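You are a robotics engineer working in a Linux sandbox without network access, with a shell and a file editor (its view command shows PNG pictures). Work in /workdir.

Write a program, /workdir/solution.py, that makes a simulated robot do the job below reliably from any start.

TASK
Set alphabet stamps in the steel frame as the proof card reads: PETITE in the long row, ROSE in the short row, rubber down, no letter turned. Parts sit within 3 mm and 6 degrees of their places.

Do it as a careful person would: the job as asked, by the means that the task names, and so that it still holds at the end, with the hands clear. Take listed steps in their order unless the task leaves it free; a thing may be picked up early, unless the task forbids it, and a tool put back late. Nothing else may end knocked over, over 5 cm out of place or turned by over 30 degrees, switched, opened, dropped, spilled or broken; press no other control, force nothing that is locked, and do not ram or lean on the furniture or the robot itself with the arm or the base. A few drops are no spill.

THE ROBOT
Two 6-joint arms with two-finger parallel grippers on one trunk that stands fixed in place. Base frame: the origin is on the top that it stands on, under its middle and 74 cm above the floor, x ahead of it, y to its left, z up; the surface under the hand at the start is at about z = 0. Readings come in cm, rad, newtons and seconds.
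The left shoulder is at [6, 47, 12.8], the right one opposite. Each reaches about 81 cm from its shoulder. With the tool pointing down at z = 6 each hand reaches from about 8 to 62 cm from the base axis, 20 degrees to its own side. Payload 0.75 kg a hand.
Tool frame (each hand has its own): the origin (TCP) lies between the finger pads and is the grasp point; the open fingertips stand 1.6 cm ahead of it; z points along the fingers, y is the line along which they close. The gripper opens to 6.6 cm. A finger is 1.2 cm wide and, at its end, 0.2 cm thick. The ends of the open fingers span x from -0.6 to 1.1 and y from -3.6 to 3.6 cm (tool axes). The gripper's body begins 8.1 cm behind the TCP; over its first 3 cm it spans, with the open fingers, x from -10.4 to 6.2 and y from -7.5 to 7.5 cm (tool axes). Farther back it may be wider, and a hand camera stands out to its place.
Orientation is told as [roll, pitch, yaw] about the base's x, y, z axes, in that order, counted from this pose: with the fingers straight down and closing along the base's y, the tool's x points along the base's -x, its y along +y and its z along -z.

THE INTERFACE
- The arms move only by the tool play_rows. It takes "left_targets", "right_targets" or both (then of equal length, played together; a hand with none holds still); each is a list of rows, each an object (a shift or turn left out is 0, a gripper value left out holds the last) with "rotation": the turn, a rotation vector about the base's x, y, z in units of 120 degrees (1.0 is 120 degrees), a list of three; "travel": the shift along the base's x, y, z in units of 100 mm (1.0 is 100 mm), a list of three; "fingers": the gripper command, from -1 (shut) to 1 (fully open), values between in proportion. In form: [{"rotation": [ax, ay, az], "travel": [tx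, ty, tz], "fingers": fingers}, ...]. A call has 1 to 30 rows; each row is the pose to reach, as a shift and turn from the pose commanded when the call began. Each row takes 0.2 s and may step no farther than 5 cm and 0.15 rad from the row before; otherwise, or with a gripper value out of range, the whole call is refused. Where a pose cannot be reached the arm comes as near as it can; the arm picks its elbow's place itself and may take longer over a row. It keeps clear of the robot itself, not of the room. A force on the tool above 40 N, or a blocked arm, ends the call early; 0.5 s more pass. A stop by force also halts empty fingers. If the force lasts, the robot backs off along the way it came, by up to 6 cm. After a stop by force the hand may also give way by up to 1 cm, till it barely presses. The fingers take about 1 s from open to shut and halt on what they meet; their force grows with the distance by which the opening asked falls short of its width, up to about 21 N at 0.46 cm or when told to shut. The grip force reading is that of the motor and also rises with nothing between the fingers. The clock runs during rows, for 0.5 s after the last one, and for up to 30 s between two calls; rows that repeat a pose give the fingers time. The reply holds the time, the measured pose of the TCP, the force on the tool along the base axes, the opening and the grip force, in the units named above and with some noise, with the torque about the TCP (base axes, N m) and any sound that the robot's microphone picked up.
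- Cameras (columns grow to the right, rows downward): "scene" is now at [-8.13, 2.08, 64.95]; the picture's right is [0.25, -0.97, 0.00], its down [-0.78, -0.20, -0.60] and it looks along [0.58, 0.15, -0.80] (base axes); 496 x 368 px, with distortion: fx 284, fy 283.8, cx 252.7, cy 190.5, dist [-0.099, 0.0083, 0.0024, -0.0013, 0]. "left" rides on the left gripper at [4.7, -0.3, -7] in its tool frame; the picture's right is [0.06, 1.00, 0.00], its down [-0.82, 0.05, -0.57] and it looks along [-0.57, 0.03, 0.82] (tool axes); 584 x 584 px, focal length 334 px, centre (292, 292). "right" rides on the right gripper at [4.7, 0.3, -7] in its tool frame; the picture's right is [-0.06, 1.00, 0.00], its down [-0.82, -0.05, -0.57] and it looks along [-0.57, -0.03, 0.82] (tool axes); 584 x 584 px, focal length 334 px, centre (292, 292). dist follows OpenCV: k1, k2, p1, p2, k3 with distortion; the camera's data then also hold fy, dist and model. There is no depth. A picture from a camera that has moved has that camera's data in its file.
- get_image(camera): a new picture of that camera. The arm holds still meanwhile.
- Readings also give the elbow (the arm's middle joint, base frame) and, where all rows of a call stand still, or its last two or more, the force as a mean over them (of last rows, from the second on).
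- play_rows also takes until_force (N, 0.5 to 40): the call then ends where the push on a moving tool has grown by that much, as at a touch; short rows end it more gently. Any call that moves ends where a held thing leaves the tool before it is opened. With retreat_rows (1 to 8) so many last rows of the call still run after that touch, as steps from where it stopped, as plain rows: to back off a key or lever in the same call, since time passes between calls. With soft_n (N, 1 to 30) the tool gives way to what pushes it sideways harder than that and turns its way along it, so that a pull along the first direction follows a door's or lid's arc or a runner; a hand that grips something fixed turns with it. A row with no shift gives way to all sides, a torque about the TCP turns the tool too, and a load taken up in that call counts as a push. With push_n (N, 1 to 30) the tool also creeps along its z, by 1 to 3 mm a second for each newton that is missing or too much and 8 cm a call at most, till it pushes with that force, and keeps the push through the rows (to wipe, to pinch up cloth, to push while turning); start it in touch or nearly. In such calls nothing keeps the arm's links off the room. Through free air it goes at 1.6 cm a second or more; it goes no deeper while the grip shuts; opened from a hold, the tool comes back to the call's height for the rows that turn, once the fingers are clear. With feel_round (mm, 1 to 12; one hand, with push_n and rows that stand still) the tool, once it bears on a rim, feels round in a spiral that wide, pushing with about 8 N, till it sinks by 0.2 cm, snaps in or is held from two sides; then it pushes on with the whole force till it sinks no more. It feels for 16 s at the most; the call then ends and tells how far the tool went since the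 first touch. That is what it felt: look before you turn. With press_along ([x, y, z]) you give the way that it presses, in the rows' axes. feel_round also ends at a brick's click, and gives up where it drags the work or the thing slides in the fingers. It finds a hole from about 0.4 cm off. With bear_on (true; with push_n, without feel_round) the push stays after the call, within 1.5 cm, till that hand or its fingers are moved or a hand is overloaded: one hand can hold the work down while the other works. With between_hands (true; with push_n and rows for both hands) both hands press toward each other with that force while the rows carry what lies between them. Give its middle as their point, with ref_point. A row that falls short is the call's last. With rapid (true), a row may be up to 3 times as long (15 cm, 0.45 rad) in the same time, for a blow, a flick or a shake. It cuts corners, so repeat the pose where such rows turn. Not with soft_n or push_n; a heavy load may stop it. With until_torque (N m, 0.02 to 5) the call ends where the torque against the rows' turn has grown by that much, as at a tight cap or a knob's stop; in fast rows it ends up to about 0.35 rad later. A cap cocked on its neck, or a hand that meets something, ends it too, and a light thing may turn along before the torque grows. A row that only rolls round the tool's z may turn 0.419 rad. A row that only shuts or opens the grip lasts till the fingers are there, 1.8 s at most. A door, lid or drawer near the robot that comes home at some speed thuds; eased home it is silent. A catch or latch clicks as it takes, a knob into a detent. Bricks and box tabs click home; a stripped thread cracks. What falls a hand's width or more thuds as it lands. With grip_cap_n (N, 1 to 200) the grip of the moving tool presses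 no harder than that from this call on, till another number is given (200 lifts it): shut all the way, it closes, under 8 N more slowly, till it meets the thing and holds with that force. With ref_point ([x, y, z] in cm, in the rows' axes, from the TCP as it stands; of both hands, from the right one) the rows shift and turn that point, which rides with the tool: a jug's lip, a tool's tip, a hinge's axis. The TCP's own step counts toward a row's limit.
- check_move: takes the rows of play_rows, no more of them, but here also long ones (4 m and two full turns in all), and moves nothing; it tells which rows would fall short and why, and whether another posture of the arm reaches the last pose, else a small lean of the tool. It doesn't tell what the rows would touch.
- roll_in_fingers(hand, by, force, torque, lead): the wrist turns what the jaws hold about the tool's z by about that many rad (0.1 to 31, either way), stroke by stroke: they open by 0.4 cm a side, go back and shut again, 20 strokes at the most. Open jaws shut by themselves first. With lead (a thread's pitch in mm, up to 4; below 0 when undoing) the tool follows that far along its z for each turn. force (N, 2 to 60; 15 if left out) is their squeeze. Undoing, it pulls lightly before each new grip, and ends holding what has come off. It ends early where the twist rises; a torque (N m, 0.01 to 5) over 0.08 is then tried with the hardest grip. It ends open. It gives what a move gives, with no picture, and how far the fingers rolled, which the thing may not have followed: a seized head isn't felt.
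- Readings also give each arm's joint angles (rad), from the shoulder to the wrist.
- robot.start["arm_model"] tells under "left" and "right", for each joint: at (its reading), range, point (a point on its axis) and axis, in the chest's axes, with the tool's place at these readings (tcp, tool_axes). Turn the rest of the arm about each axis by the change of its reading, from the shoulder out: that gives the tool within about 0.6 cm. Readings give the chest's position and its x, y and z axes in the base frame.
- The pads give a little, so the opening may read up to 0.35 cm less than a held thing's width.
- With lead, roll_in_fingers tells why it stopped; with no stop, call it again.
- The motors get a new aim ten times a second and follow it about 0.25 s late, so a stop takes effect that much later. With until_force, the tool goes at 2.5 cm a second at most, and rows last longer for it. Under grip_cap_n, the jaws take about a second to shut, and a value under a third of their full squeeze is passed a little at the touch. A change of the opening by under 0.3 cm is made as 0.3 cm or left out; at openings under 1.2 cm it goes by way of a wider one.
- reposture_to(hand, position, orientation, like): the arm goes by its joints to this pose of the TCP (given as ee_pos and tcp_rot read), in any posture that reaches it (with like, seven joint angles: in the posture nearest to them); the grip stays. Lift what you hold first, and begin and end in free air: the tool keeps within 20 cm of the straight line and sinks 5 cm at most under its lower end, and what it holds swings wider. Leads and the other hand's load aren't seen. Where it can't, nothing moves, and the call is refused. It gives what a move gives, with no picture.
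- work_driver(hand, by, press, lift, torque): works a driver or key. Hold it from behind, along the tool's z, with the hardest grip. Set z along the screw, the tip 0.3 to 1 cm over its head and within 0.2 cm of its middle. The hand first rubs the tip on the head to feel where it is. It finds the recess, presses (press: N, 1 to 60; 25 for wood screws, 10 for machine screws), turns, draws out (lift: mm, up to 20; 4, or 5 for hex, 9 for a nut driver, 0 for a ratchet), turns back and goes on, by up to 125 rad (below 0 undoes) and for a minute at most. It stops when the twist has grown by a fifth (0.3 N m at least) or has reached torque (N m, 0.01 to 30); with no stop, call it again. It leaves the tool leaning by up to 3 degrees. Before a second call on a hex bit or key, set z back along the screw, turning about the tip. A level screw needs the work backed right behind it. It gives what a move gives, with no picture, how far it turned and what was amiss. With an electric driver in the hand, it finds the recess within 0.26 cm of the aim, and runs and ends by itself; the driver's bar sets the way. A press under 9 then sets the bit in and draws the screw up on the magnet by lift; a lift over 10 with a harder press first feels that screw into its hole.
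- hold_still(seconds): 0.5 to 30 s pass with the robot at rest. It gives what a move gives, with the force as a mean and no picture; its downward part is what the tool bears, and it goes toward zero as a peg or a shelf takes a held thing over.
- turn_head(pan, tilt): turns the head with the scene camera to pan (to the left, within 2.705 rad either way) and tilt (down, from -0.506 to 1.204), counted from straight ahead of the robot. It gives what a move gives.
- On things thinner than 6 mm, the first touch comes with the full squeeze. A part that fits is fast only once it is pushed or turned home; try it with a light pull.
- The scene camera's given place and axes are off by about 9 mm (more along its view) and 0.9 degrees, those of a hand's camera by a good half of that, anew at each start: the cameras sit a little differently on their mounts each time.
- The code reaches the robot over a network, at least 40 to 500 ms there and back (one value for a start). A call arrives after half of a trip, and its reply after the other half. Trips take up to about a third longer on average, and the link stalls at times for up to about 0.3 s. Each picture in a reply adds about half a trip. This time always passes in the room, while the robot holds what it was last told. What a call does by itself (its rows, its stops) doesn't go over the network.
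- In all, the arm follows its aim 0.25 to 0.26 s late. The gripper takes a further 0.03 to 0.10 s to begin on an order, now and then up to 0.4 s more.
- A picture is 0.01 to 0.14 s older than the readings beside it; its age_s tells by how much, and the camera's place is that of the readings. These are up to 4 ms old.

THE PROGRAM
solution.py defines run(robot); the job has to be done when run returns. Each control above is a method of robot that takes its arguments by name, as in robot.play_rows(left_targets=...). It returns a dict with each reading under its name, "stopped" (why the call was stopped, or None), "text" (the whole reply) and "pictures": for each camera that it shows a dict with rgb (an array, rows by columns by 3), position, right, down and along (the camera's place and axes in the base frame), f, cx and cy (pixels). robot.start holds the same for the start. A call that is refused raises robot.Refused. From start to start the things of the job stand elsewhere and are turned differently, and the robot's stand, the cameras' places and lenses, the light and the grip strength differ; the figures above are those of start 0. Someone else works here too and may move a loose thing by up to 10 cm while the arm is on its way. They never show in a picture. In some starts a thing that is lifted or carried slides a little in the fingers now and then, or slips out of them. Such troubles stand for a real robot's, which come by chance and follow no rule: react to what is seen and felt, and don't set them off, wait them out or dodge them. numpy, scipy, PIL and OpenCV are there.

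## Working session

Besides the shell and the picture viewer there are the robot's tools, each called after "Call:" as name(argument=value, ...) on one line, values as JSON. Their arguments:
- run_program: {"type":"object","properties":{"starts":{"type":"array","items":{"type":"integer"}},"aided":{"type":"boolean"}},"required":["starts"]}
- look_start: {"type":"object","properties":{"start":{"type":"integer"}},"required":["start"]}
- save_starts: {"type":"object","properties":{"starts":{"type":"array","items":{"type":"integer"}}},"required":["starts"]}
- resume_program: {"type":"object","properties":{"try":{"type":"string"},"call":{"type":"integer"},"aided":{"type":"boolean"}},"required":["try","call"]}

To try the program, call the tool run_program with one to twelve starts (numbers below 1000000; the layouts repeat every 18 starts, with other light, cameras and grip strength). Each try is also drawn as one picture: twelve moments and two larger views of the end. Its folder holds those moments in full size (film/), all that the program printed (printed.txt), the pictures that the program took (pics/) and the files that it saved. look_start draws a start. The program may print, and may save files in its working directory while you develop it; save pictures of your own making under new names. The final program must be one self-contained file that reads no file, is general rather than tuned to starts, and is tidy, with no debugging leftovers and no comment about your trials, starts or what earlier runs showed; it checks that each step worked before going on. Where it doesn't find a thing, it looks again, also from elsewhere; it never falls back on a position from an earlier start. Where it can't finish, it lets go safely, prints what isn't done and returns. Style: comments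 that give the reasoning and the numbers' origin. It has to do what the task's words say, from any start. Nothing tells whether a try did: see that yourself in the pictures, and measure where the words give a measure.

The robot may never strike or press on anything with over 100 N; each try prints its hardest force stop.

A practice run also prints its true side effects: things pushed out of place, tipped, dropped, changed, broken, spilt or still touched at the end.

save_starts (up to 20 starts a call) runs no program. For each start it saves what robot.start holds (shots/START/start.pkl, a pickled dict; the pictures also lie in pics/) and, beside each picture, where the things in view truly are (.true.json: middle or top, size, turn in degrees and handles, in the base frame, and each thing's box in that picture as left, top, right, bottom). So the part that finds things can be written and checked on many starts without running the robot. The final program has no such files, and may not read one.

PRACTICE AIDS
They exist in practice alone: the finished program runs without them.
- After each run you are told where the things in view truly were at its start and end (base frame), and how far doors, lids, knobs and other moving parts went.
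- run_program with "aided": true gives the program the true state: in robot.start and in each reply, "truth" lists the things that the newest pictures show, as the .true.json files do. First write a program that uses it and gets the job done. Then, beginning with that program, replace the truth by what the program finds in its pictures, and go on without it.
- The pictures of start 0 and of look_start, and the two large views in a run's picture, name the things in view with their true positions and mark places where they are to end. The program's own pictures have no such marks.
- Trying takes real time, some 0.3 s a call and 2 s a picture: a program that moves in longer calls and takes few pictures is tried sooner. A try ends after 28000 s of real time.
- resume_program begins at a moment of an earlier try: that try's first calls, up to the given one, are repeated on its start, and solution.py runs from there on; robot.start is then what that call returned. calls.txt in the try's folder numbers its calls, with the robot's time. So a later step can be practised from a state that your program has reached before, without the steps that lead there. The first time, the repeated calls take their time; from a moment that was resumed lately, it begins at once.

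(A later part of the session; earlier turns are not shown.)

Call:
run_program(starts=[9,2], aided=true)

```text
start 9: the program ran to its end; ended at 483 s after 401 calls; force stops 0; side effects: none; picture: runs/011_start9/film.png
truly, at the start (base frame, cm): steel stamp frame middle [29.4, 7.0, 1.8], turned -90.0 degrees; letter p stamp middle [46.8, 23.8, 2.9], turned 75.0 degrees; letter e stamp middle [20.9, 20.4, 2.9], turned 46.0 degrees; letter t stamp middle [40.8, 36.7, 2.9], turned -116.0 degrees; letter i stamp middle [44.9, -11.4, 2.9], turned 137.0 degrees; letter t stamp middle [45.6, 32.0, 2.9], turned 81.0 degrees; letter e stamp middle [30.9, -18.3, 2.9], turned 82.0 degrees; letter r stamp middle [25.2, 37.5, 2.9], turned -155.0 degrees; letter o stamp middle [7.7, -16.0, 2.3], turned 41.0 degrees; letter s stamp middle [40.9, 24.4, 2.9], turned 95.0 degrees; letter e stamp middle [45.0, -17.1, 2.9], turned -140.0 degrees; letter q stamp middle [26.0, -14.0, 2.9], turned 89.0 degrees; proof card middle [45.1, 7.0, 6.8], turned -90.0 degrees; green craft board middle [35.0, 7.0, 0.3], turned -90.0 degrees; letter c stamp middle [32.0, -8.0, 2.9], turned 170.0 degrees; letter l stamp middle [26.0, 22.0, 2.9], turned 7.0 degrees
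truly, at the end (base frame, cm): steel stamp frame middle [29.4, 7.0, 1.8], turned -90.0 degrees; letter p stamp middle [32.9, 13.5, 3.7], turned -90.0 degrees; letter e stamp middle [32.9, 10.9, 3.7], turned -89.0 degrees; letter t stamp middle [32.9, 3.1, 3.7], turned -90.0 degrees; letter i stamp middle [32.9, 5.7, 3.7], turned 91.0 degrees; letter t stamp middle [32.9, 8.3, 3.7], turned -90.0 degrees; letter e stamp middle [33.0, 0.5, 3.7], turned -90.0 degrees; letter r stamp middle [27.1, 10.8, 3.7], turned -90.0 degrees; letter o stamp middle [27.1, 8.3, 3.7], turned -90.0 degrees; letter s stamp middle [27.1, 5.7, 3.7], turned -89.0 degrees; letter e stamp middle [27.2, 3.0, 3.7], turned -90.0 degrees; keepsake box middle [34.5, -55.0, 2.4], turned -90.0 degrees; letter f stamp middle [32.0, 28.0, 2.9], turned 84.0 degrees; letter b stamp middle [26.0, 28.0, 2.9], turned 81.0 degrees; letter l stamp middle [26.0, 22.0, 2.9], turned 7.0 degrees; keepsake lid middle [59.0, -55.0, 1.9], turned -90.0 degrees

start 2: the program crashed; ended at 503 s after 468 calls; force stops 0; side effects: none; picture: runs/011_start2/film.png
truly, at the start (base frame, cm): steel stamp frame middle [29.4, 17.4, 1.8], turned -91.0 degrees; letter p stamp middle [47.8, 31.0, 2.9], turned -83.0 degrees; letter e stamp middle [38.2, -16.1, 2.9], turned 157.0 degrees; letter t stamp middle [42.8, 43.6, 2.9], turned 87.0 degrees; letter i stamp middle [44.9, -3.3, 2.9], turned 41.0 degrees; letter t stamp middle [34.0, 53.8, 2.9], turned 93.0 degrees; letter e stamp middle [44.5, -13.0, 2.9], turned -3.0 degrees; letter r stamp middle [22.0, 45.3, 2.9], turned 18.0 degrees; letter o stamp middle [13.4, -7.9, 2.3], turned -18.0 degrees; letter s stamp middle [38.3, 38.3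, 2.9], turned -91.0 degrees; letter e stamp middle [39.9, -5.1, 2.9], turned 66.0 degrees; green craft board middle [35.0, 17.4, 0.3], turned -91.0 degrees; letter q stamp middle [25.6, -3.5, 2.9], turned 88.0 degrees; letter c stamp middle [31.7, 2.4, 2.9], turned 169.0 degrees; proof card middle [45.1, 17.2, 6.8], turned -91.0 degrees; letter l stamp middle [26.2, 32.5, 2.9], turned 6.0 degrees
truly, at the end (base frame, cm): steel stamp frame middle [29.4, 17.4, 1.8], turned -91.0 degrees; letter p stamp middle [33.0, 23.9, 3.7], turned -91.0 degrees; letter e stamp middle [32.8, 10.9, 3.7], turned -91.0 degrees; letter t stamp middle [32.8, 13.5, 3.7], turned -91.0 degrees; letter i stamp middle [38.1, -5.8, 2.9], turned 113.0 degrees; letter t stamp middle [32.9, 18.7, 3.7], turned -91.0 degrees; letter e stamp middle [44.5, -13.0, 2.9], turned -3.0 degrees; letter r stamp middle [27.1, 21.4, 3.7], turned -92.0 degrees; letter o stamp middle [27.2, 16.8, 4.1], turned -107.0 degrees; letter s stamp middle [38.3, 38.3, 2.9], turned -91.0 degrees; letter e stamp middle [15.9, 2.2, 2.3], turned 45.0 degrees; green craft board middle [35.0, 17.4, 0.3], turned -91.0 degrees; letter l stamp middle [26.2, 32.5, 2.9], turned 6.0 degrees; letter c stamp middle [31.7, 2.4, 2.9], turned 169.0 degrees; proof card middle [45.1, 17.2, 6.8], turned -91.0 degrees; keepsake box middle [34.5, -45.0, 2.4], turned -90.0 degrees
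Traceback (most recent call last):
  File "solution.py", line 1707, in run
    try: _run(Spy(robot))
         ~~~~^^^^^^^^^^^^
  File "solution.py", line 1673, in run
    if job.bench.occupant(pocket) or not job.fill(pocket):
                                         ~~~~~~~~^^^^^^^^
  File "solution.py", line 1659, in fill
    self.pick(stamp, move.hold)
    ~~~~~~~~~^^^^^^^^^^^^^^^^^^
  File "solution.py", line 1545, in pick
    raise Trouble("the stamp is no longer where it was")
<run_path>.Trouble: the stamp is no longer where it was
```

```bash
cd /workdir && wc -l src/*.py && cat src/95_job.py
```

```text
   22 src/10_head.py
   84 src/20_things.py
  115 src/30_poses.py
  267 src/40_edges.py
   82 src/45_scene.py
  192 src/50_detect.py
  173 src/60_arm.py
  147 src/70_motion.py
   72 src/75_room.py
   85 src/80_bench.py
  132 src/85_plan.py
  163 src/90_survey.py
  142 src/95_job.py
 1676 total
# ---------------------------------------------------------------------------------------------
# Handling the stamps
# ---------------------------------------------------------------------------------------------

class Typesetter(Surveyor):
    def pick(self, stamp, hold):
        arm, bench, grasp = hold.arm, self.bench, inverse(hold.grip)
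        planned = stamp.pose
        self.travel(arm, self.vantage(arm, planned @ grasp), FULL_GAP)
        if stamp not in bench.update(arm.look()) or apart(stamp.pose, planned) > 0.8:
            raise Trouble("the stamp is no longer where it was")
        if stamp.letter in REVERSIBLE and angle_between(stamp.pose, planned) > 2:
            stamp.pose = stamp.pose @ turn_z(np.pi)
        points = gripper_points(GRASP_GAP)
        if angle_between(stamp.pose, planned) > 0.15 or bench.obstacles([stamp]).room(stamp.pose @ grasp, points) < -0.1:
            raise Trouble("the planned grasp no longer fits")
        hover = carry(stamp.pose, STAMP_CORNERS)[:, 2].max() - carry(stamp.pose @ grasp, points)[:, 2].min() + 0.7
        self.route(arm, shift(z=hover) @ stamp.pose @ grasp, GRASP_GAP)
        for attempt in range(4):
            fit = stamp.refit(arm.look(), [0.02, 0.02, 0.04, 0.25, 0.25, 0.3], bench.boxes([stamp]))
            if fit.share < 0.5:
                raise Trouble("the stamp is not under the fingers")
            stamp.pose = fit.pose
            miss = step_between(hold.grip, inverse(arm.tool) @ stamp.pose)
            say('  pick', round(fit.share, 2), np.degrees(miss[:3]), miss[3:] * 10, 'z', stamp.pose[2, 3].round(2))
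            if np.all(np.abs(miss) < (0.03, 0.05, 0.03, 0.15, 0.07, 0.2)):
                break
            arm.move(stamp.pose @ grasp, 1.5)
        arm.set_gap(0.0)
        if not 1.8 < arm.gap < 2.5:
            raise Trouble("the fingers did not get the stamp")
        arm.grip = inverse(arm.tool) @ stamp.pose
        bench.stamps.remove(stamp)
        arm.move(shift(z=LIFT) @ arm.tool, 2.5)
        self.watch(arm, stamp)
        miss = step_between(hold.grip, arm.grip)
        say('  held', arm.gap, np.degrees(miss[:3]), miss[3:] * 10)

    def watch(self, arm, stamp):
        """A picture that tells anew how the stamp sits in the fingers.  Returns the view past it."""
        view = arm.look()
        tool = arm.tool
        fit = stamp.refit(view, [0.08] * 3 + [0.25] * 3, guess=tool @ arm.grip)
        if arm.gap < 1.5 or fit.share < 0.5:
            raise Trouble("the stamp has left the fingers %s %s" % (arm.gap, fit.share))
        self.held_share = fit.share
        stamp.pose, arm.grip = fit.pose, inverse(tool) @ fit.pose
        view.hide(carry(stamp.pose, STAMP_CORNERS))
        return view

    def release(self, arm, stamp):
        arm.set_gap(GRASP_GAP)
        stamp.pose, arm.grip = arm.tool @ arm.grip, None
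        self.bench.stamps.append(stamp)
        arm.move(shift(z=3.5) @ arm.tool, 2.0)
        view = arm.look()
        fit = stamp.refit(view, [0.05] * 3 + [0.3] * 3, self.bench.boxes([stamp]))
        miss = step_between(stamp.pose, fit.pose)
        say('  released', round(fit.share, 2), np.degrees(miss[:3]), miss[3:] * 10, 'z', fit.pose[2, 3].round(2))
        stamp.pose = fit.pose

    def set_down(self, arm, stamp, place):
        self.travel(arm, self.vantage(arm, place @ inverse(arm.grip)))
        self.bench.update(self.watch(arm, stamp))
        self.route(arm, shift(z=0.8) @ place @ inverse(arm.grip))
        self.watch(arm, stamp)
        arm.move(shift(z=-0.1) @ place @ inverse(arm.grip), 0.4)
        self.release(arm, stamp)

    def insert(self, arm, stamp, place):
        bench = self.bench
        in_frame = inverse(bench.frame) @ place
        self.travel(arm, self.vantage(arm, place @ inverse(arm.grip)))
        view = self.watch(arm, stamp)
        fit = locate(view, bench.frame, frame_edges(view, bench.frame), [0.01] * 3 + [0.25] * 3, place[:3, 3], bench.boxes())
        say('  frame', round(fit.share, 2), fit.count, step_between(bench.frame, fit.pose) * [57, 57, 57, 10, 10, 10])
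        if fit.share < 0.6:
            raise Trouble("the frame is not where it was")
        frame = fit.pose
        self.route(arm, frame @ in_frame @ shift(z=3.2) @ inverse(arm.grip))
        height, tries = 3.2, 0
        while True:
            view = self.watch(arm, stamp)
            fit = fit_edges(view, frame, frame_edges(view, frame), [0.003] * 3 + [0.04] * 3, place[:3, 3], bench.boxes())
            drift = step_between(frame @ in_frame, fit.pose @ in_frame)
            frame = fit.pose
            foot = shift(z=STAMP_HALF[2]) @ inverse(frame @ in_frame) @ stamp.pose @ shift(z=-STAMP_HALF[2])
            miss = step_between(np.eye(4), foot)
            say('  ', self.robot.n, 'h %.1f' % height, 'sh %.2f %.2f n %d' % (self.held_share, fit.share, fit.count), 'drift', drift[3:] * 10, 'rot', np.degrees(miss[:3]), 'pos', miss[3:] * 10, 'F', np.array(self.robot.last[arm.name + '_force']))
            if height <= 0:
                break
            if height == 3.2:
                height = 1.9
            elif height == 1.9:
                tries += 1
                if np.abs(miss[3:5]).max() < 0.04 or tries > 3:
                    height = 0.8
            elif miss[5] > 1.05:
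                say('   STUCK')
                self.stuck = getattr(self, 'stuck', 0) + 1
                height, tries = 1.9, 0
                if self.stuck % 4 == 0:
                    break
            else:
                height = 0.0
            arm.move(frame @ in_frame @ shift(z=height) @ inverse(arm.grip), 0.6)
        self.stuck = 0
        self.release(arm, stamp)

    def fill(self, pocket):
        bench = self.bench
        settled = [bench.occupant(p) for p in POCKETS if bench.is_set(p)]
        options = []
        for stamp in bench.stamps:
            if stamp.letter == pocket.letter and stamp not in settled:
                planner = Planner(self.arms, bench, stamp, pocket)
                move = planner.from_table(stamp.pose)
                if move:
                    options.append((move, stamp, planner))
        if not options:
            return False
        move, stamp, planner = min(options, key=lambda option: option[0].cost)
        arm = move.hold.arm
        say(self.robot.n, pocket, arm.name, stamp.pose[:3, 3], 'pitch', np.degrees(np.arccos(-move.hold.grip[2, 2])).round(), 'cam up' if (move.pose @ inverse(move.hold.grip))[2, 0] > 0 else 'cam down', move.final, move.pose[:3, 3])
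        self.pick(stamp, move.hold)
        (self.insert if move.final else self.set_down)(arm, stamp, move.pose)
        return True


def run(robot):
    job = Typesetter(robot)
    for arm in job.arms:
        arm.take_aim(3)
    job.overview()
    job.calibrate()
    say([(s.letter, s.pose[:3, 3].round(1).tolist()) for s in job.bench.stamps], job.bench.frame[:2, 3], job.bench.card[:2, 3], job.bench.board[:2, 3])
    for pocket in POCKETS:
        for _ in range(3):
            if job.bench.occupant(pocket) or not job.fill(pocket):
                break
        say('SET' if job.bench.is_set(pocket) else 'NOT SET', pocket)
    job.scene()
```

```bash
cd /workdir && cat dev.py && cat runs/011_start2/log.txt | head -300
```

```text
import pickle, time, sys
np.set_printoptions(precision=2,suppress=True,linewidth=200)
LOG=dict(pics=[],moves=[],truth=[],ev=[])
_out=open('log.txt','w')
def say(*a): print(*a,file=_out,flush=True)
class Spy:
    def __init__(s,r): s._r=r; s.start=r.start; s.Refused=r.Refused; s.n=0; s.last=r.start; LOG['truth'].append(r.start.get('truth',[]))
    def __getattr__(s,k):
        def f(**kw):
            rep=getattr(s._r,k)(**kw); s.n+=1
            if k=='get_image':
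                c=kw['camera']; fr=sys._getframe(1); names=[]
                while fr and len(names)<5: names.append(fr.f_code.co_name); fr=fr.f_back
                LOG['pics'].append(dict(n=s.n,h=c,cam={a:b for a,b in rep['pictures'][c].items() if a!='rgb'},gap=s.last.get(c+'_finger_gap'),by=names,truth=rep.get('truth')))
            elif 'clock' in rep:
                s.last=rep
                if rep['stopped']: say(s.n,'STOPPED',rep['stopped'])
            return rep
        return f
_follow=Arm.follow
def follow(self,path,gap=None,**o):
    q0=self.joints; _follow(self,path,gap,**o)
    c=np.array([q0]+[self.joints_for(t) for t in path])
    LOG['moves'].append(dict(n=self.robot.n,h=self.name,want=c[-1],d=c[-2]-c[-3],got=self.joints,aim=backward(shift(*-self.shoulder)@self.aim),force=self.robot.last[self.name+'_force'],rows=len(path)))
Arm.follow=follow
_run=run
def run(robot):
    t=time.process_time()
    try: _run(Spy(robot))
    finally:
        pickle.dump(LOG,open('log.pkl','wb')); say('cpu',time.process_time()-t)
[('O', [13.4, -8.3, 2.7]), ('L', [26.6, 32.2, 2.9]), ('E', [38.3, -16.5, 3.0]), ('E', [44.4, -13.4, 3.2]), ('E', [40.0, -5.5, 2.9]), ('Q', [25.8, -3.7, 2.8]), ('I', [45.1, -3.7, 2.9]), ('C', [31.9, 2.2, 2.8]), ('P', [48.2, 30.7, 2.8]), ('T', [43.2, 43.3, 2.9]), ('S', [38.7, 38.0, 2.9]), ('R', [22.4, 45.1, 3.0]), ('F', [32.7, 38.1, 2.9]), ('T', [34.4, 53.5, 2.9]), ('B', [26.8, 38.3, 3.0])] [29.63 17.15] [45.25 16.75] [35.43 17.31]
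52 Pocket(letter='P', x=-6.5, y=3.5) left [48.16 30.67  2.76] pitch 15.0 cam down True [33.27 23.57  3.7 ]
  pick 1.0 [0.54 0.52 0.05] [ 6.55 -0.6  30.98] z 2.89
  pick 1.0 [ 0.53  0.13 -0.21] [-0.58 -0.94  1.6 ] z 2.86
  pick 1.0 [-0.42  0.04 -0.26] [-1.01  0.98  0.62] z 2.86
  pick 0.99 [0.48 0.02 0.01] [-1.41 -0.73 -0.99] z 2.89
  held 2.1 [-0.07  0.02 -0.04] [-0.62  0.05  0.25]
  frame 0.84 113 [-0.11 -0.16  0.05  0.15  1.04  0.61]
   70 h 3.2 sh 1.00 0.82 n 128 drift [-0.53 -0.18 -0.17] rot [0.17 0.08 0.45] pos [-1.26  1.51 32.89] F [ 0.4 -0.3  2.1]
   72 h 1.9 sh 1.00 0.85 n 131 drift [ 0.3  -0.26 -0.09] rot [ 0.2  -0.03  0.33] pos [-0.91  0.79 18.71] F [1.2 1.  1.9]
   74 h 1.9 sh 0.99 0.84 n 126 drift [ 0.12  0.01 -0.09] rot [ 0.16 -0.11 -0.47] pos [-0.57 -0.22 18.4 ] F [-1.   1.4  0.4]
   76 h 1.9 sh 0.98 0.84 n 128 drift [-0.06 -0.32 -0.01] rot [-0.03  0.08 -0.01] pos [-1.39 -0.94 18.39] F [-4.8  2.6 -0.8]
   78 h 1.9 sh 0.96 0.85 n 133 drift [-0.19  0.09 -0.04] rot [-0.13  0.1   0.09] pos [-0.94 -1.24 17.88] F [-3.6  2.5  0.3]
   80 h 0.8 sh 0.96 0.84 n 126 drift [0.01 0.17 0.06] rot [-0.76 -1.21 -0.3 ] pos [ 1.74 -0.61  7.2 ] F [ 0.9 -1.3  1.7]
   82 h 0.0 sh 0.90 0.82 n 119 drift [ 0.07 -0.24 -0.19] rot [0.96 0.73 0.69] pos [-0.07 -0.11  1.33] F [ 0.3 -1.7  3. ]
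  released 0.97 [-2.49  0.74 -0.76] [1.24 0.3  0.78] z 3.74
SET Pocket(letter='P', x=-6.5, y=3.5)
88 Pocket(letter='E', x=-3.9000000000000004, y=3.5) right [40.05 -5.48  2.87] pitch 0.0 cam down False [16.   2.   2.3]
  pick 0.92 [-0.23 -0.33 -0.03] [-2.43 -0.59 31.33] z 2.9
  pick 0.93 [-0.17 -0.02  0.19] [-1.35  0.11  0.51] z 2.88
  held 2.1 [0.05 0.05 0.21] [-1.   -0.01  0.03]
  released 0.97 [-0.38 -0.07  0.2 ] [-0.76 -1.29  0.94] z 2.4
126 Pocket(letter='E', x=-3.9000000000000004, y=3.5) right [ 38.26 -16.49   3.05] pitch 15.0 cam up False [14.  12.   2.3]
  pick 0.98 [ 0.55 -0.18  0.1 ] [-8.25 -0.97 30.  ] z 2.93
  pick 1.0 [-0.33  0.37  0.48] [ 1.53  1.24 -1.09] z 2.93
  pick 0.99 [ 0.3  -0.1   0.27] [-0.2  -1.13 -0.84] z 2.94
  pick 0.99 [-0.1  -0.04 -0.09] [-0.16  0.16 -0.42] z 2.95
  held 2.1 [ 0.38  0.05 -0.41] [-0.15 -0.16 -0.12]
  released 1.0 [ 0.95  1.63 -0.04] [-1.09  3.47  3.89] z 2.38
187 Pocket(letter='E', x=-3.9000000000000004, y=3.5) right [16.02  2.04  2.32] pitch 0.0 cam down False [16.   2.   2.3]
  pick 0.92 [-0.05 -0.26 -0.14] [-0.48  0.22 31.69] z 2.41
  pick 0.92 [ 0.24 -0.33 -0.11] [ 0.05 -0.03  1.68] z 2.46
  held 2.1 [0.45 0.65 0.38] [ 0.31 -0.11  2.48]
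  released 0.98 [-0.54 -0.11  0.07] [ 0.52 -0.1   1.02] z 2.35
NOT SET Pocket(letter='E', x=-3.9000000000000004, y=3.5)
206 Pocket(letter='T', x=-1.3, y=3.5) left [34.43 53.51  2.87] pitch 0.0 cam down True [33.16 18.37  3.7 ]
  pick 0.99 [ 0.09  0.28 -0.11] [ 0.23 -0.75 28.94] z 2.93
  pick 0.96 [ 0.01  0.12 -0.21] [-1.08 -0.37 -0.46] z 2.87
  held 2.1 [-0.37 -0.3  -0.03] [-0.75  0.05 -1.48]
  frame 0.94 227 [-0.04 -0.06  0.05 -0.28 -0.33 -0.04]
   221 h 3.2 sh 0.97 0.94 n 181 drift [-0.03  0.91  0.27] rot [ 0.13 -0.38  0.71] pos [ 0.91  0.02 32.16] F [ 0.4 -1.   1.6]
   223 h 1.9 sh 0.93 0.94 n 159 drift [-0.12 -0.06 -0.23] rot [ 0.23 -0.13 -0.1 ] pos [ 0.31  0.43 19.54] F [ 0.2 -1.   1.7]
   225 h 1.9 sh 0.99 0.94 n 163 drift [ 0.11  0.18 -0.07] rot [ 0.21 -0.14 -0.15] pos [-0.11 -0.32 18.83] F [-2.8  1.7 -0.3]
   227 h 0.8 sh 0.93 0.89 n 140 drift [-0.02 -0.04  0.31] rot [ 0.09 -0.11  0.31] pos [0.29 0.35 8.76] F [ 0.  -0.6  2.8]
   229 h 0.0 sh 0.94 0.91 n 130 drift [ 0.06 -0.22 -0.18] rot [-0.34 -0.67  0.65] pos [ 0.68 -0.    1.  ] F [-0.4  0.6  2.5]
  released 1.0 [ 0.75  0.82 -0.55] [-0.88  0.55  0.01] z 3.78
SET Pocket(letter='T', x=-1.3, y=3.5)
233 Pocket(letter='I', x=1.3, y=3.5) right [45.06 -3.69  2.83] pitch 15.0 cam down False [38.  -6.   2.9]
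  pick 1.0 [0.13 0.02 0.17] [ 9.71 -1.44 32.11] z 2.91
  pick 0.94 [-0.09  0.27 -0.63] [ 2.04 -0.51  2.6 ] z 2.9
  pick 0.95 [0.13 0.08 0.05] [-0.73 -0.43 -0.57] z 2.89
  held 2.1 [-0.19 -0.21  0.13] [-0.76  0.01 -1.13]
  released 1.0 [ 0.16  0.31 -0.07] [ 0.54 -1.22  0.09] z 2.92
259 Pocket(letter='I', x=1.3, y=3.5) right [38.16 -5.97  2.92] pitch 0.0 cam down False [38.  -6.   2.9]
  pick 1.0 [-0.51 -0.38 -0.26] [-1.45  1.65 30.38] z 2.94
  pick 1.0 [-0.48 -0.07 -0.18] [-0.19  1.46  2.44] z 2.91
  pick 1.0 [-0.22 -0.24 -0.03] [-1.05 -0.14 -0.52] z 2.92
  held 2.1 [ 0.45 -0.38 -0.05] [-1.44 -0.   -0.78]
  released 1.0 [-0.49  0.14 -0.16] [ 0.28 -1.11 -0.01] z 2.97
286 Pocket(letter='I', x=1.3, y=3.5) right [38.03 -5.9   2.97] pitch 0.0 cam down False [38.  -6.   2.9]
  pick 1.0 [ 0.4  -0.39  0.15] [-0.81 -0.59 32.28] z 2.94
  pick 0.99 [ 0.38 -0.43  0.27] [-0.65 -0.39  3.01] z 2.92
  pick 1.0 [-0.06  0.03  0.15] [0.32 0.31 2.41] z 2.93
  pick 1.0 [ 0.28 -0.   -0.08] [ 0.54 -0.65  0.5 ] z 2.94
  held 2.1 [0.45 1.72 0.62] [ 0.72 -0.    0.73]
  released 1.0 [-0.16  0.86 -0.05] [-0.22 -1.57  0.7 ] z 2.94
NOT SET Pocket(letter='I', x=1.3, y=3.5)
309 Pocket(letter='T', x=3.9000000000000004, y=3.5) left [43.21 43.28  2.88] pitch 0.0 cam down True [33.05 13.18  3.7 ]
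  pick 1.0 [-0.11 -0.19 -0.12] [ 1.1   1.16 30.26] z 2.88
  pick 0.99 [-0.16 -0.24 -0.26] [ 1.16  1.07 -0.36] z 2.87
  pick 0.98 [ 0.32 -0.17 -0.18] [ 1.29 -0.91 -0.79] z 2.88
  pick 1.0 [-0.15 -0.09 -0.13] [1.16 0.38 0.22] z 2.87
  held 2.1 [-0.64  0.75  0.13] [0.82 0.04 0.99]
  frame 0.92 179 [ 0.03 -0.21 -0.17 -0.58  0.57  0.31]
   328 h 3.2 sh 0.90 0.88 n 136 drift [ 0.35  0.23 -0.02] rot [0.75 0.04 1.08] pos [-1.15  2.53 33.8 ] F [ 0.8 -0.5  3. ]
   330 h 1.9 sh 0.94 0.90 n 112 drift [ 0.05 -0.04  0.12] rot [ 0.43 -0.15  0.55] pos [-0.79  0.6  20.49] F [ 0.2 -0.6  2.4]
   332 h 1.9 sh 0.95 0.92 n 114 drift [-0.02 -0.19 -0.23] rot [0.26 0.24 0.08] pos [-1.02  0.19 19.43] F [-4.1  4.  -0.1]
   334 h 1.9 sh 0.95 0.91 n 114 drift [0.05 0.15 0.11] rot [ 0.32 -0.17  0.12] pos [-0.14  0.22 19.81] F [-3.6  5.3  0.5]
   336 h 0.8 sh 0.83 0.95 n 106 drift [-0.05  0.04 -0.03] rot [ 0.45 -0.03  0.6 ] pos [-0.33  0.05  9.94] F [-0.3 -1.4  2.4]
   338 h 0.0 sh 0.88 0.95 n 90 drift [ 0.02  0.14 -0.08] rot [ 0.58  0.26 -0.02] pos [-0.64  0.2   1.69] F [ 1.3 -1.6  2.7]
  released 0.96 [-0.27 -0.46 -0.12] [ 0.29 -0.95  0.21] z 3.72
SET Pocket(letter='T', x=3.9000000000000004, y=3.5)
344 Pocket(letter='E', x=6.5, y=3.5) left [14.04 12.34  2.31] pitch 0.0 cam down True [32.99 10.58  3.7 ]
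  pick 0.97 [-0.9  -0.17 -0.1 ] [ 0.26  0.9  28.47] z 2.36
  pick 0.92 [-0.31 -0.24 -0.31] [ 0.42  0.07 -0.52] z 2.37
  held 2.1 [-0.6   0.21 -0.21] [ 0.13  0.13 -0.31]
  frame 0.93 155 [-0.41 -0.13 -0.03 -0.22  0.02 -0.04]
   357 h 3.2 sh 0.89 0.94 n 133 drift [ 0.09  0.19 -0.06] rot [-0.44  0.72  0.2 ] pos [ 0.58  1.09 29.82] F [ 0.3 -1.1  2.3]
   359 h 1.9 sh 0.91 0.94 n 96 drift [-0.15  0.35 -0.83] rot [ 0.58 -0.55  0.07] pos [ 0.02 -0.28 16.93] F [ 5.3 -6.5 -1.9]
   361 h 0.8 sh 0.96 0.95 n 90 drift [0.22 0.02 0.08] rot [ 0.77 -0.96  0.06] pos [ 2.17  1.68 15.46] F [-5.2  6.3  6.5]
   STUCK
   363 h 1.9 sh 0.92 0.94 n 100 drift [-0.33 -0.06 -0.01] rot [-0.05 -0.11 -0.53] pos [-0.86 -1.63 16.35] F [-3.   3.7 -1.3]
   365 h 1.9 sh 0.97 0.95 n 106 drift [ 0.28 -0.13  0.02] rot [-0.22 -0.03 -0.35] pos [-1.5  -1.05 17.49] F [-4.1  4.5 -0.8]
   367 h 1.9 sh 0.98 0.93 n 105 drift [ 0.05 -0.05  0.03] rot [-0.12  0.21 -0.15] pos [-1.97  0.02 18.68] F [-3.3  4.5 -0.4]
   369 h 1.9 sh 0.97 0.93 n 102 drift [-0.27  0.25  0.02] rot [ 0.08 -0.01 -0.14] pos [-0.1  -0.31 18.92] F [-3.   4.1 -0.7]
   371 h 0.8 sh 0.93 0.98 n 88 drift [ 0.23  0.03 -0.11] rot [-0.49 -0.84  0.27] pos [ 1.18 -1.05 11.01] F [ 0.7 -0.8  2. ]
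   STUCK
   373 h 1.9 sh 0.99 0.94 n 110 drift [-0.14  0.12 -0.07] rot [ 0.39  0.45 -0.18] pos [-3.09 -0.44 18.41] F [-0.2 -0.1 -3.8]
   375 h 1.9 sh 1.00 0.94 n 104 drift [ 0.21 -0.31  0.17] rot [ 0.17 -0.06 -0.46] pos [-1.31 -1.14 19.86] F [-3.6  5.4  0. ]
   377 h 1.9 sh 0.96 0.92 n 107 drift [-0.28  0.11 -0.22] rot [-0.09 -0.03  0.04] pos [-1.43 -0.91 19.79] F [-4.7  5.6  0. ]
   379 h 1.9 sh 0.99 0.95 n 98 drift [ 0.05  0.02 -0.16] rot [-0.09 -0.17  0.17] pos [ 0.28  0.4  20.42] F [-0.1  1.7  0.1]
   381 h 0.8 sh 0.86 0.97 n 85 drift [ 0.02 -0.04  0.18] rot [ 0.16 -0.14 -0.38] pos [ 0.67 -0.31  9.21] F [ 0.4 -0.8  2.4]
   383 h 0.0 sh 0.81 0.96 n 77 drift [-0.09  0.23  0.16] rot [ 0.68 -0.45  0.29] pos [-0.22  0.29  0.17] F [-0.4  0.6  3.7]
  released 0.99 [-0.67  1.25  0.12] [ 0.57 -2.14  1.85] z 3.82
SET Pocket(letter='E', x=6.5, y=3.5)
387 Pocket(letter='R', x=-3.9000000000000004, y=-2.3) left [22.41 45.1   2.99] pitch 0.0 cam down True [27.42 21.1   3.7 ]
  pick 0.98 [-0.06 -0.3   0.15] [-0.1  -0.84 27.78] z 2.99
  pick 0.89 [-0.12 -0.11 -0.14] [-0.01 -0.78 -0.66] z 2.97
  pick 0.93 [-0.   -0.04 -0.05] [ 0.72 -1.09  0.12] z 2.97
  pick 0.94 [-0.3   0.66  0.19] [ 1.74 -0.47  0.9 ] z 2.98
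  held 2.1 [ 0.09 -0.51 -0.44] [-0.43  0.02 -1.22]
  frame 0.99 166 [ 0.13  0.2  -0.06 -0.47  0.77  0.8 ]
   405 h 3.2 sh 0.88 0.95 n 156 drift [ 0.06 -0.22 -0.54] rot [ 0.46 -0.06  1.11] pos [-0.42  1.4  33.83] F [-0.3 -0.1  2.6]
   407 h 1.9 sh 0.96 0.97 n 165 drift [0.13 0.1  0.13] rot [ 0.14 -0.06 -0.23] pos [ 0.81  0.45 18.85] F [-0.4 -0.6  2.2]
   409 h 1.9 sh 0.96 0.97 n 157 drift [-0.14  0.06 -0.29] rot [ 0.06  0.15 -0.07] pos [-0.55 -0.55 19.29] F [ 2.4 -3.9 -1.1]
   411 h 1.9 sh 0.96 0.97 n 165 drift [-0.06 -0.21  0.07] rot [ 0.2  -0.41 -0.3 ] pos [ 0.48  1.27 19.44] F [-2.3  2.   0.1]
   413 h 1.9 sh 0.96 0.98 n 162 drift [0.19 0.1  0.03] rot [ 0.21 -0.22 -0.3 ] pos [ 0.05  1.49 19.04] F [-1.5  3.3  0.4]
   415 h 0.8 sh 0.84 0.97 n 156 drift [0.01 0.04 0.07] rot [ 0.36  0.49 -0.07] pos [-0.01  0.36  7.76] F [0.8 0.  1.9]
   417 h 0.0 sh 0.75 0.97 n 146 drift [-0.3   0.08 -0.21] rot [2.43 1.69 1.34] pos [-3.65  1.99  3.59] F [-0.5 -0.6  2.1]
  released 0.96 [ 0.36 -0.14 -1.59] [-0.72 -0.77 -2.43] z 3.84
SET Pocket(letter='R', x=-3.9000000000000004, y=-2.3)
421 Pocket(letter='O', x=-1.3, y=-2.3) left [13.54 -8.18  2.31] pitch 0.0 cam down True [27.36 18.5   3.7 ]
  pick 0.68 [-0.19 -0.56  0.18] [ 0.47  0.71 30.2 ] z 2.33
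  pick 0.91 [-0.15  0.62  0.37] [ 0.22 -0.65  2.52] z 2.3
  pick 0.86 [-0.35 -0.07 -0.36] [-1.03 -0.17  2.33] z 2.33
  pick 0.9 [-0.43  0.63 -0.22] [ 0.32 -0.68  2.44] z 2.31
  held 2.1 [ 0.1   0.19 -0.08] [-1.09  0.04  2.77]
  frame 0.98 168 [ 0.03  0.13  0.03 -0.09  0.52  0.27]
   439 h 3.2 sh 0.98 0.99 n 158 drift [-0.26  0.16 -0.28] rot [1.17 0.74 0.18] pos [-1.41  1.55 30.64] F [0.1 0.  2.5]
   441 h 1.9 sh 0.69 0.99 n 141 drift [ 0.25 -0.07  0.3 ] rot [-11.9    4.81  -8.47] pos [-7.21 -7.68 23.61] F [-0.3 -1.9  2.3]
   443 h 1.9 sh 0.85 0.91 n 150 drift [-0.33 -0.14  0.23] rot [  1.65 -21.03  -0.24] pos [12.33 -0.13  3.64] F [ 2.6 -3.7 -1.7]
   445 h 1.9 sh 0.64 0.92 n 166 drift [ 0.18 -0.1  -0.17] rot [ -1.01 -16.09   5.89] pos [ 9.85  5.32 12.97] F [-2.3  5.7 -0.3]
   447 h 1.9 sh 0.55 0.92 n 172 drift [ 0.07  0.27 -0.13] rot [-0.23 -2.78  0.04] pos [ 1.99 -0.92 19.95] F [-2.5  7.1 -0.6]
   449 h 0.8 sh 0.77 0.90 n 167 drift [-0.12 -0.3  -0.22] rot [ 3.66  6.88 -2.74] pos [-4.63 -1.29 18.01] F [-1.2  3.5  7.9]
   STUCK
   451 h 1.9 sh 0.86 0.93 n 162 drift [0.11 0.13 0.18] rot [ 0.57 -5.65  0.06] pos [ 5.51  1.66 25.17] F [ 3.2 -7.3 -1.2]
   453 h 1.9 sh 0.92 0.93 n 171 drift [-0.28 -0.03 -0.24] rot [-0.1   4.81 -0.35] pos [-3.45 -0.43 21.5 ] F [-3.1  5.9  0.3]
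   455 h 1.9 sh 0.89 0.92 n 160 drift [ 0.11 -0.17  0.26] rot [-1.66 -3.53  0.52] pos [ 2.94 -1.77 16.28] F [ 2.4 -7.4 -1.7]
   457 h 1.9 sh 0.94 0.91 n 168 drift [ 0.13  0.11 -0.03] rot [ 1.09  2.95 -0.36] pos [-1.76 -0.59 20.2 ] F [-1.8  5.7 -0.6]
   459 h 0.8 sh 0.81 0.94 n 154 drift [-0.42 -0.05  0.01] rot [ 1.39 -9.43 -0.57] pos [8.05 0.7  8.14] F [ 1.8 -6.  -1.6]
   461 h 0.0 sh 0.81 0.97 n 160 drift [ 0.32  0.37 -0.13] rot [ 14.01 -13.56  -3.5 ] pos [16.01  9.99 10.39] F [-3.   1.2  8.4]
  released 0.51 [-3.61  5.69  2.34] [-1.69 -2.33 -4.43] z 4.15
465 Pocket(letter='O', x=-1.3, y=-2.3) left [27.62 17.18  4.15] pitch 15.0 cam down True [27.36 18.5   3.7 ]
cpu 18.493438649
```

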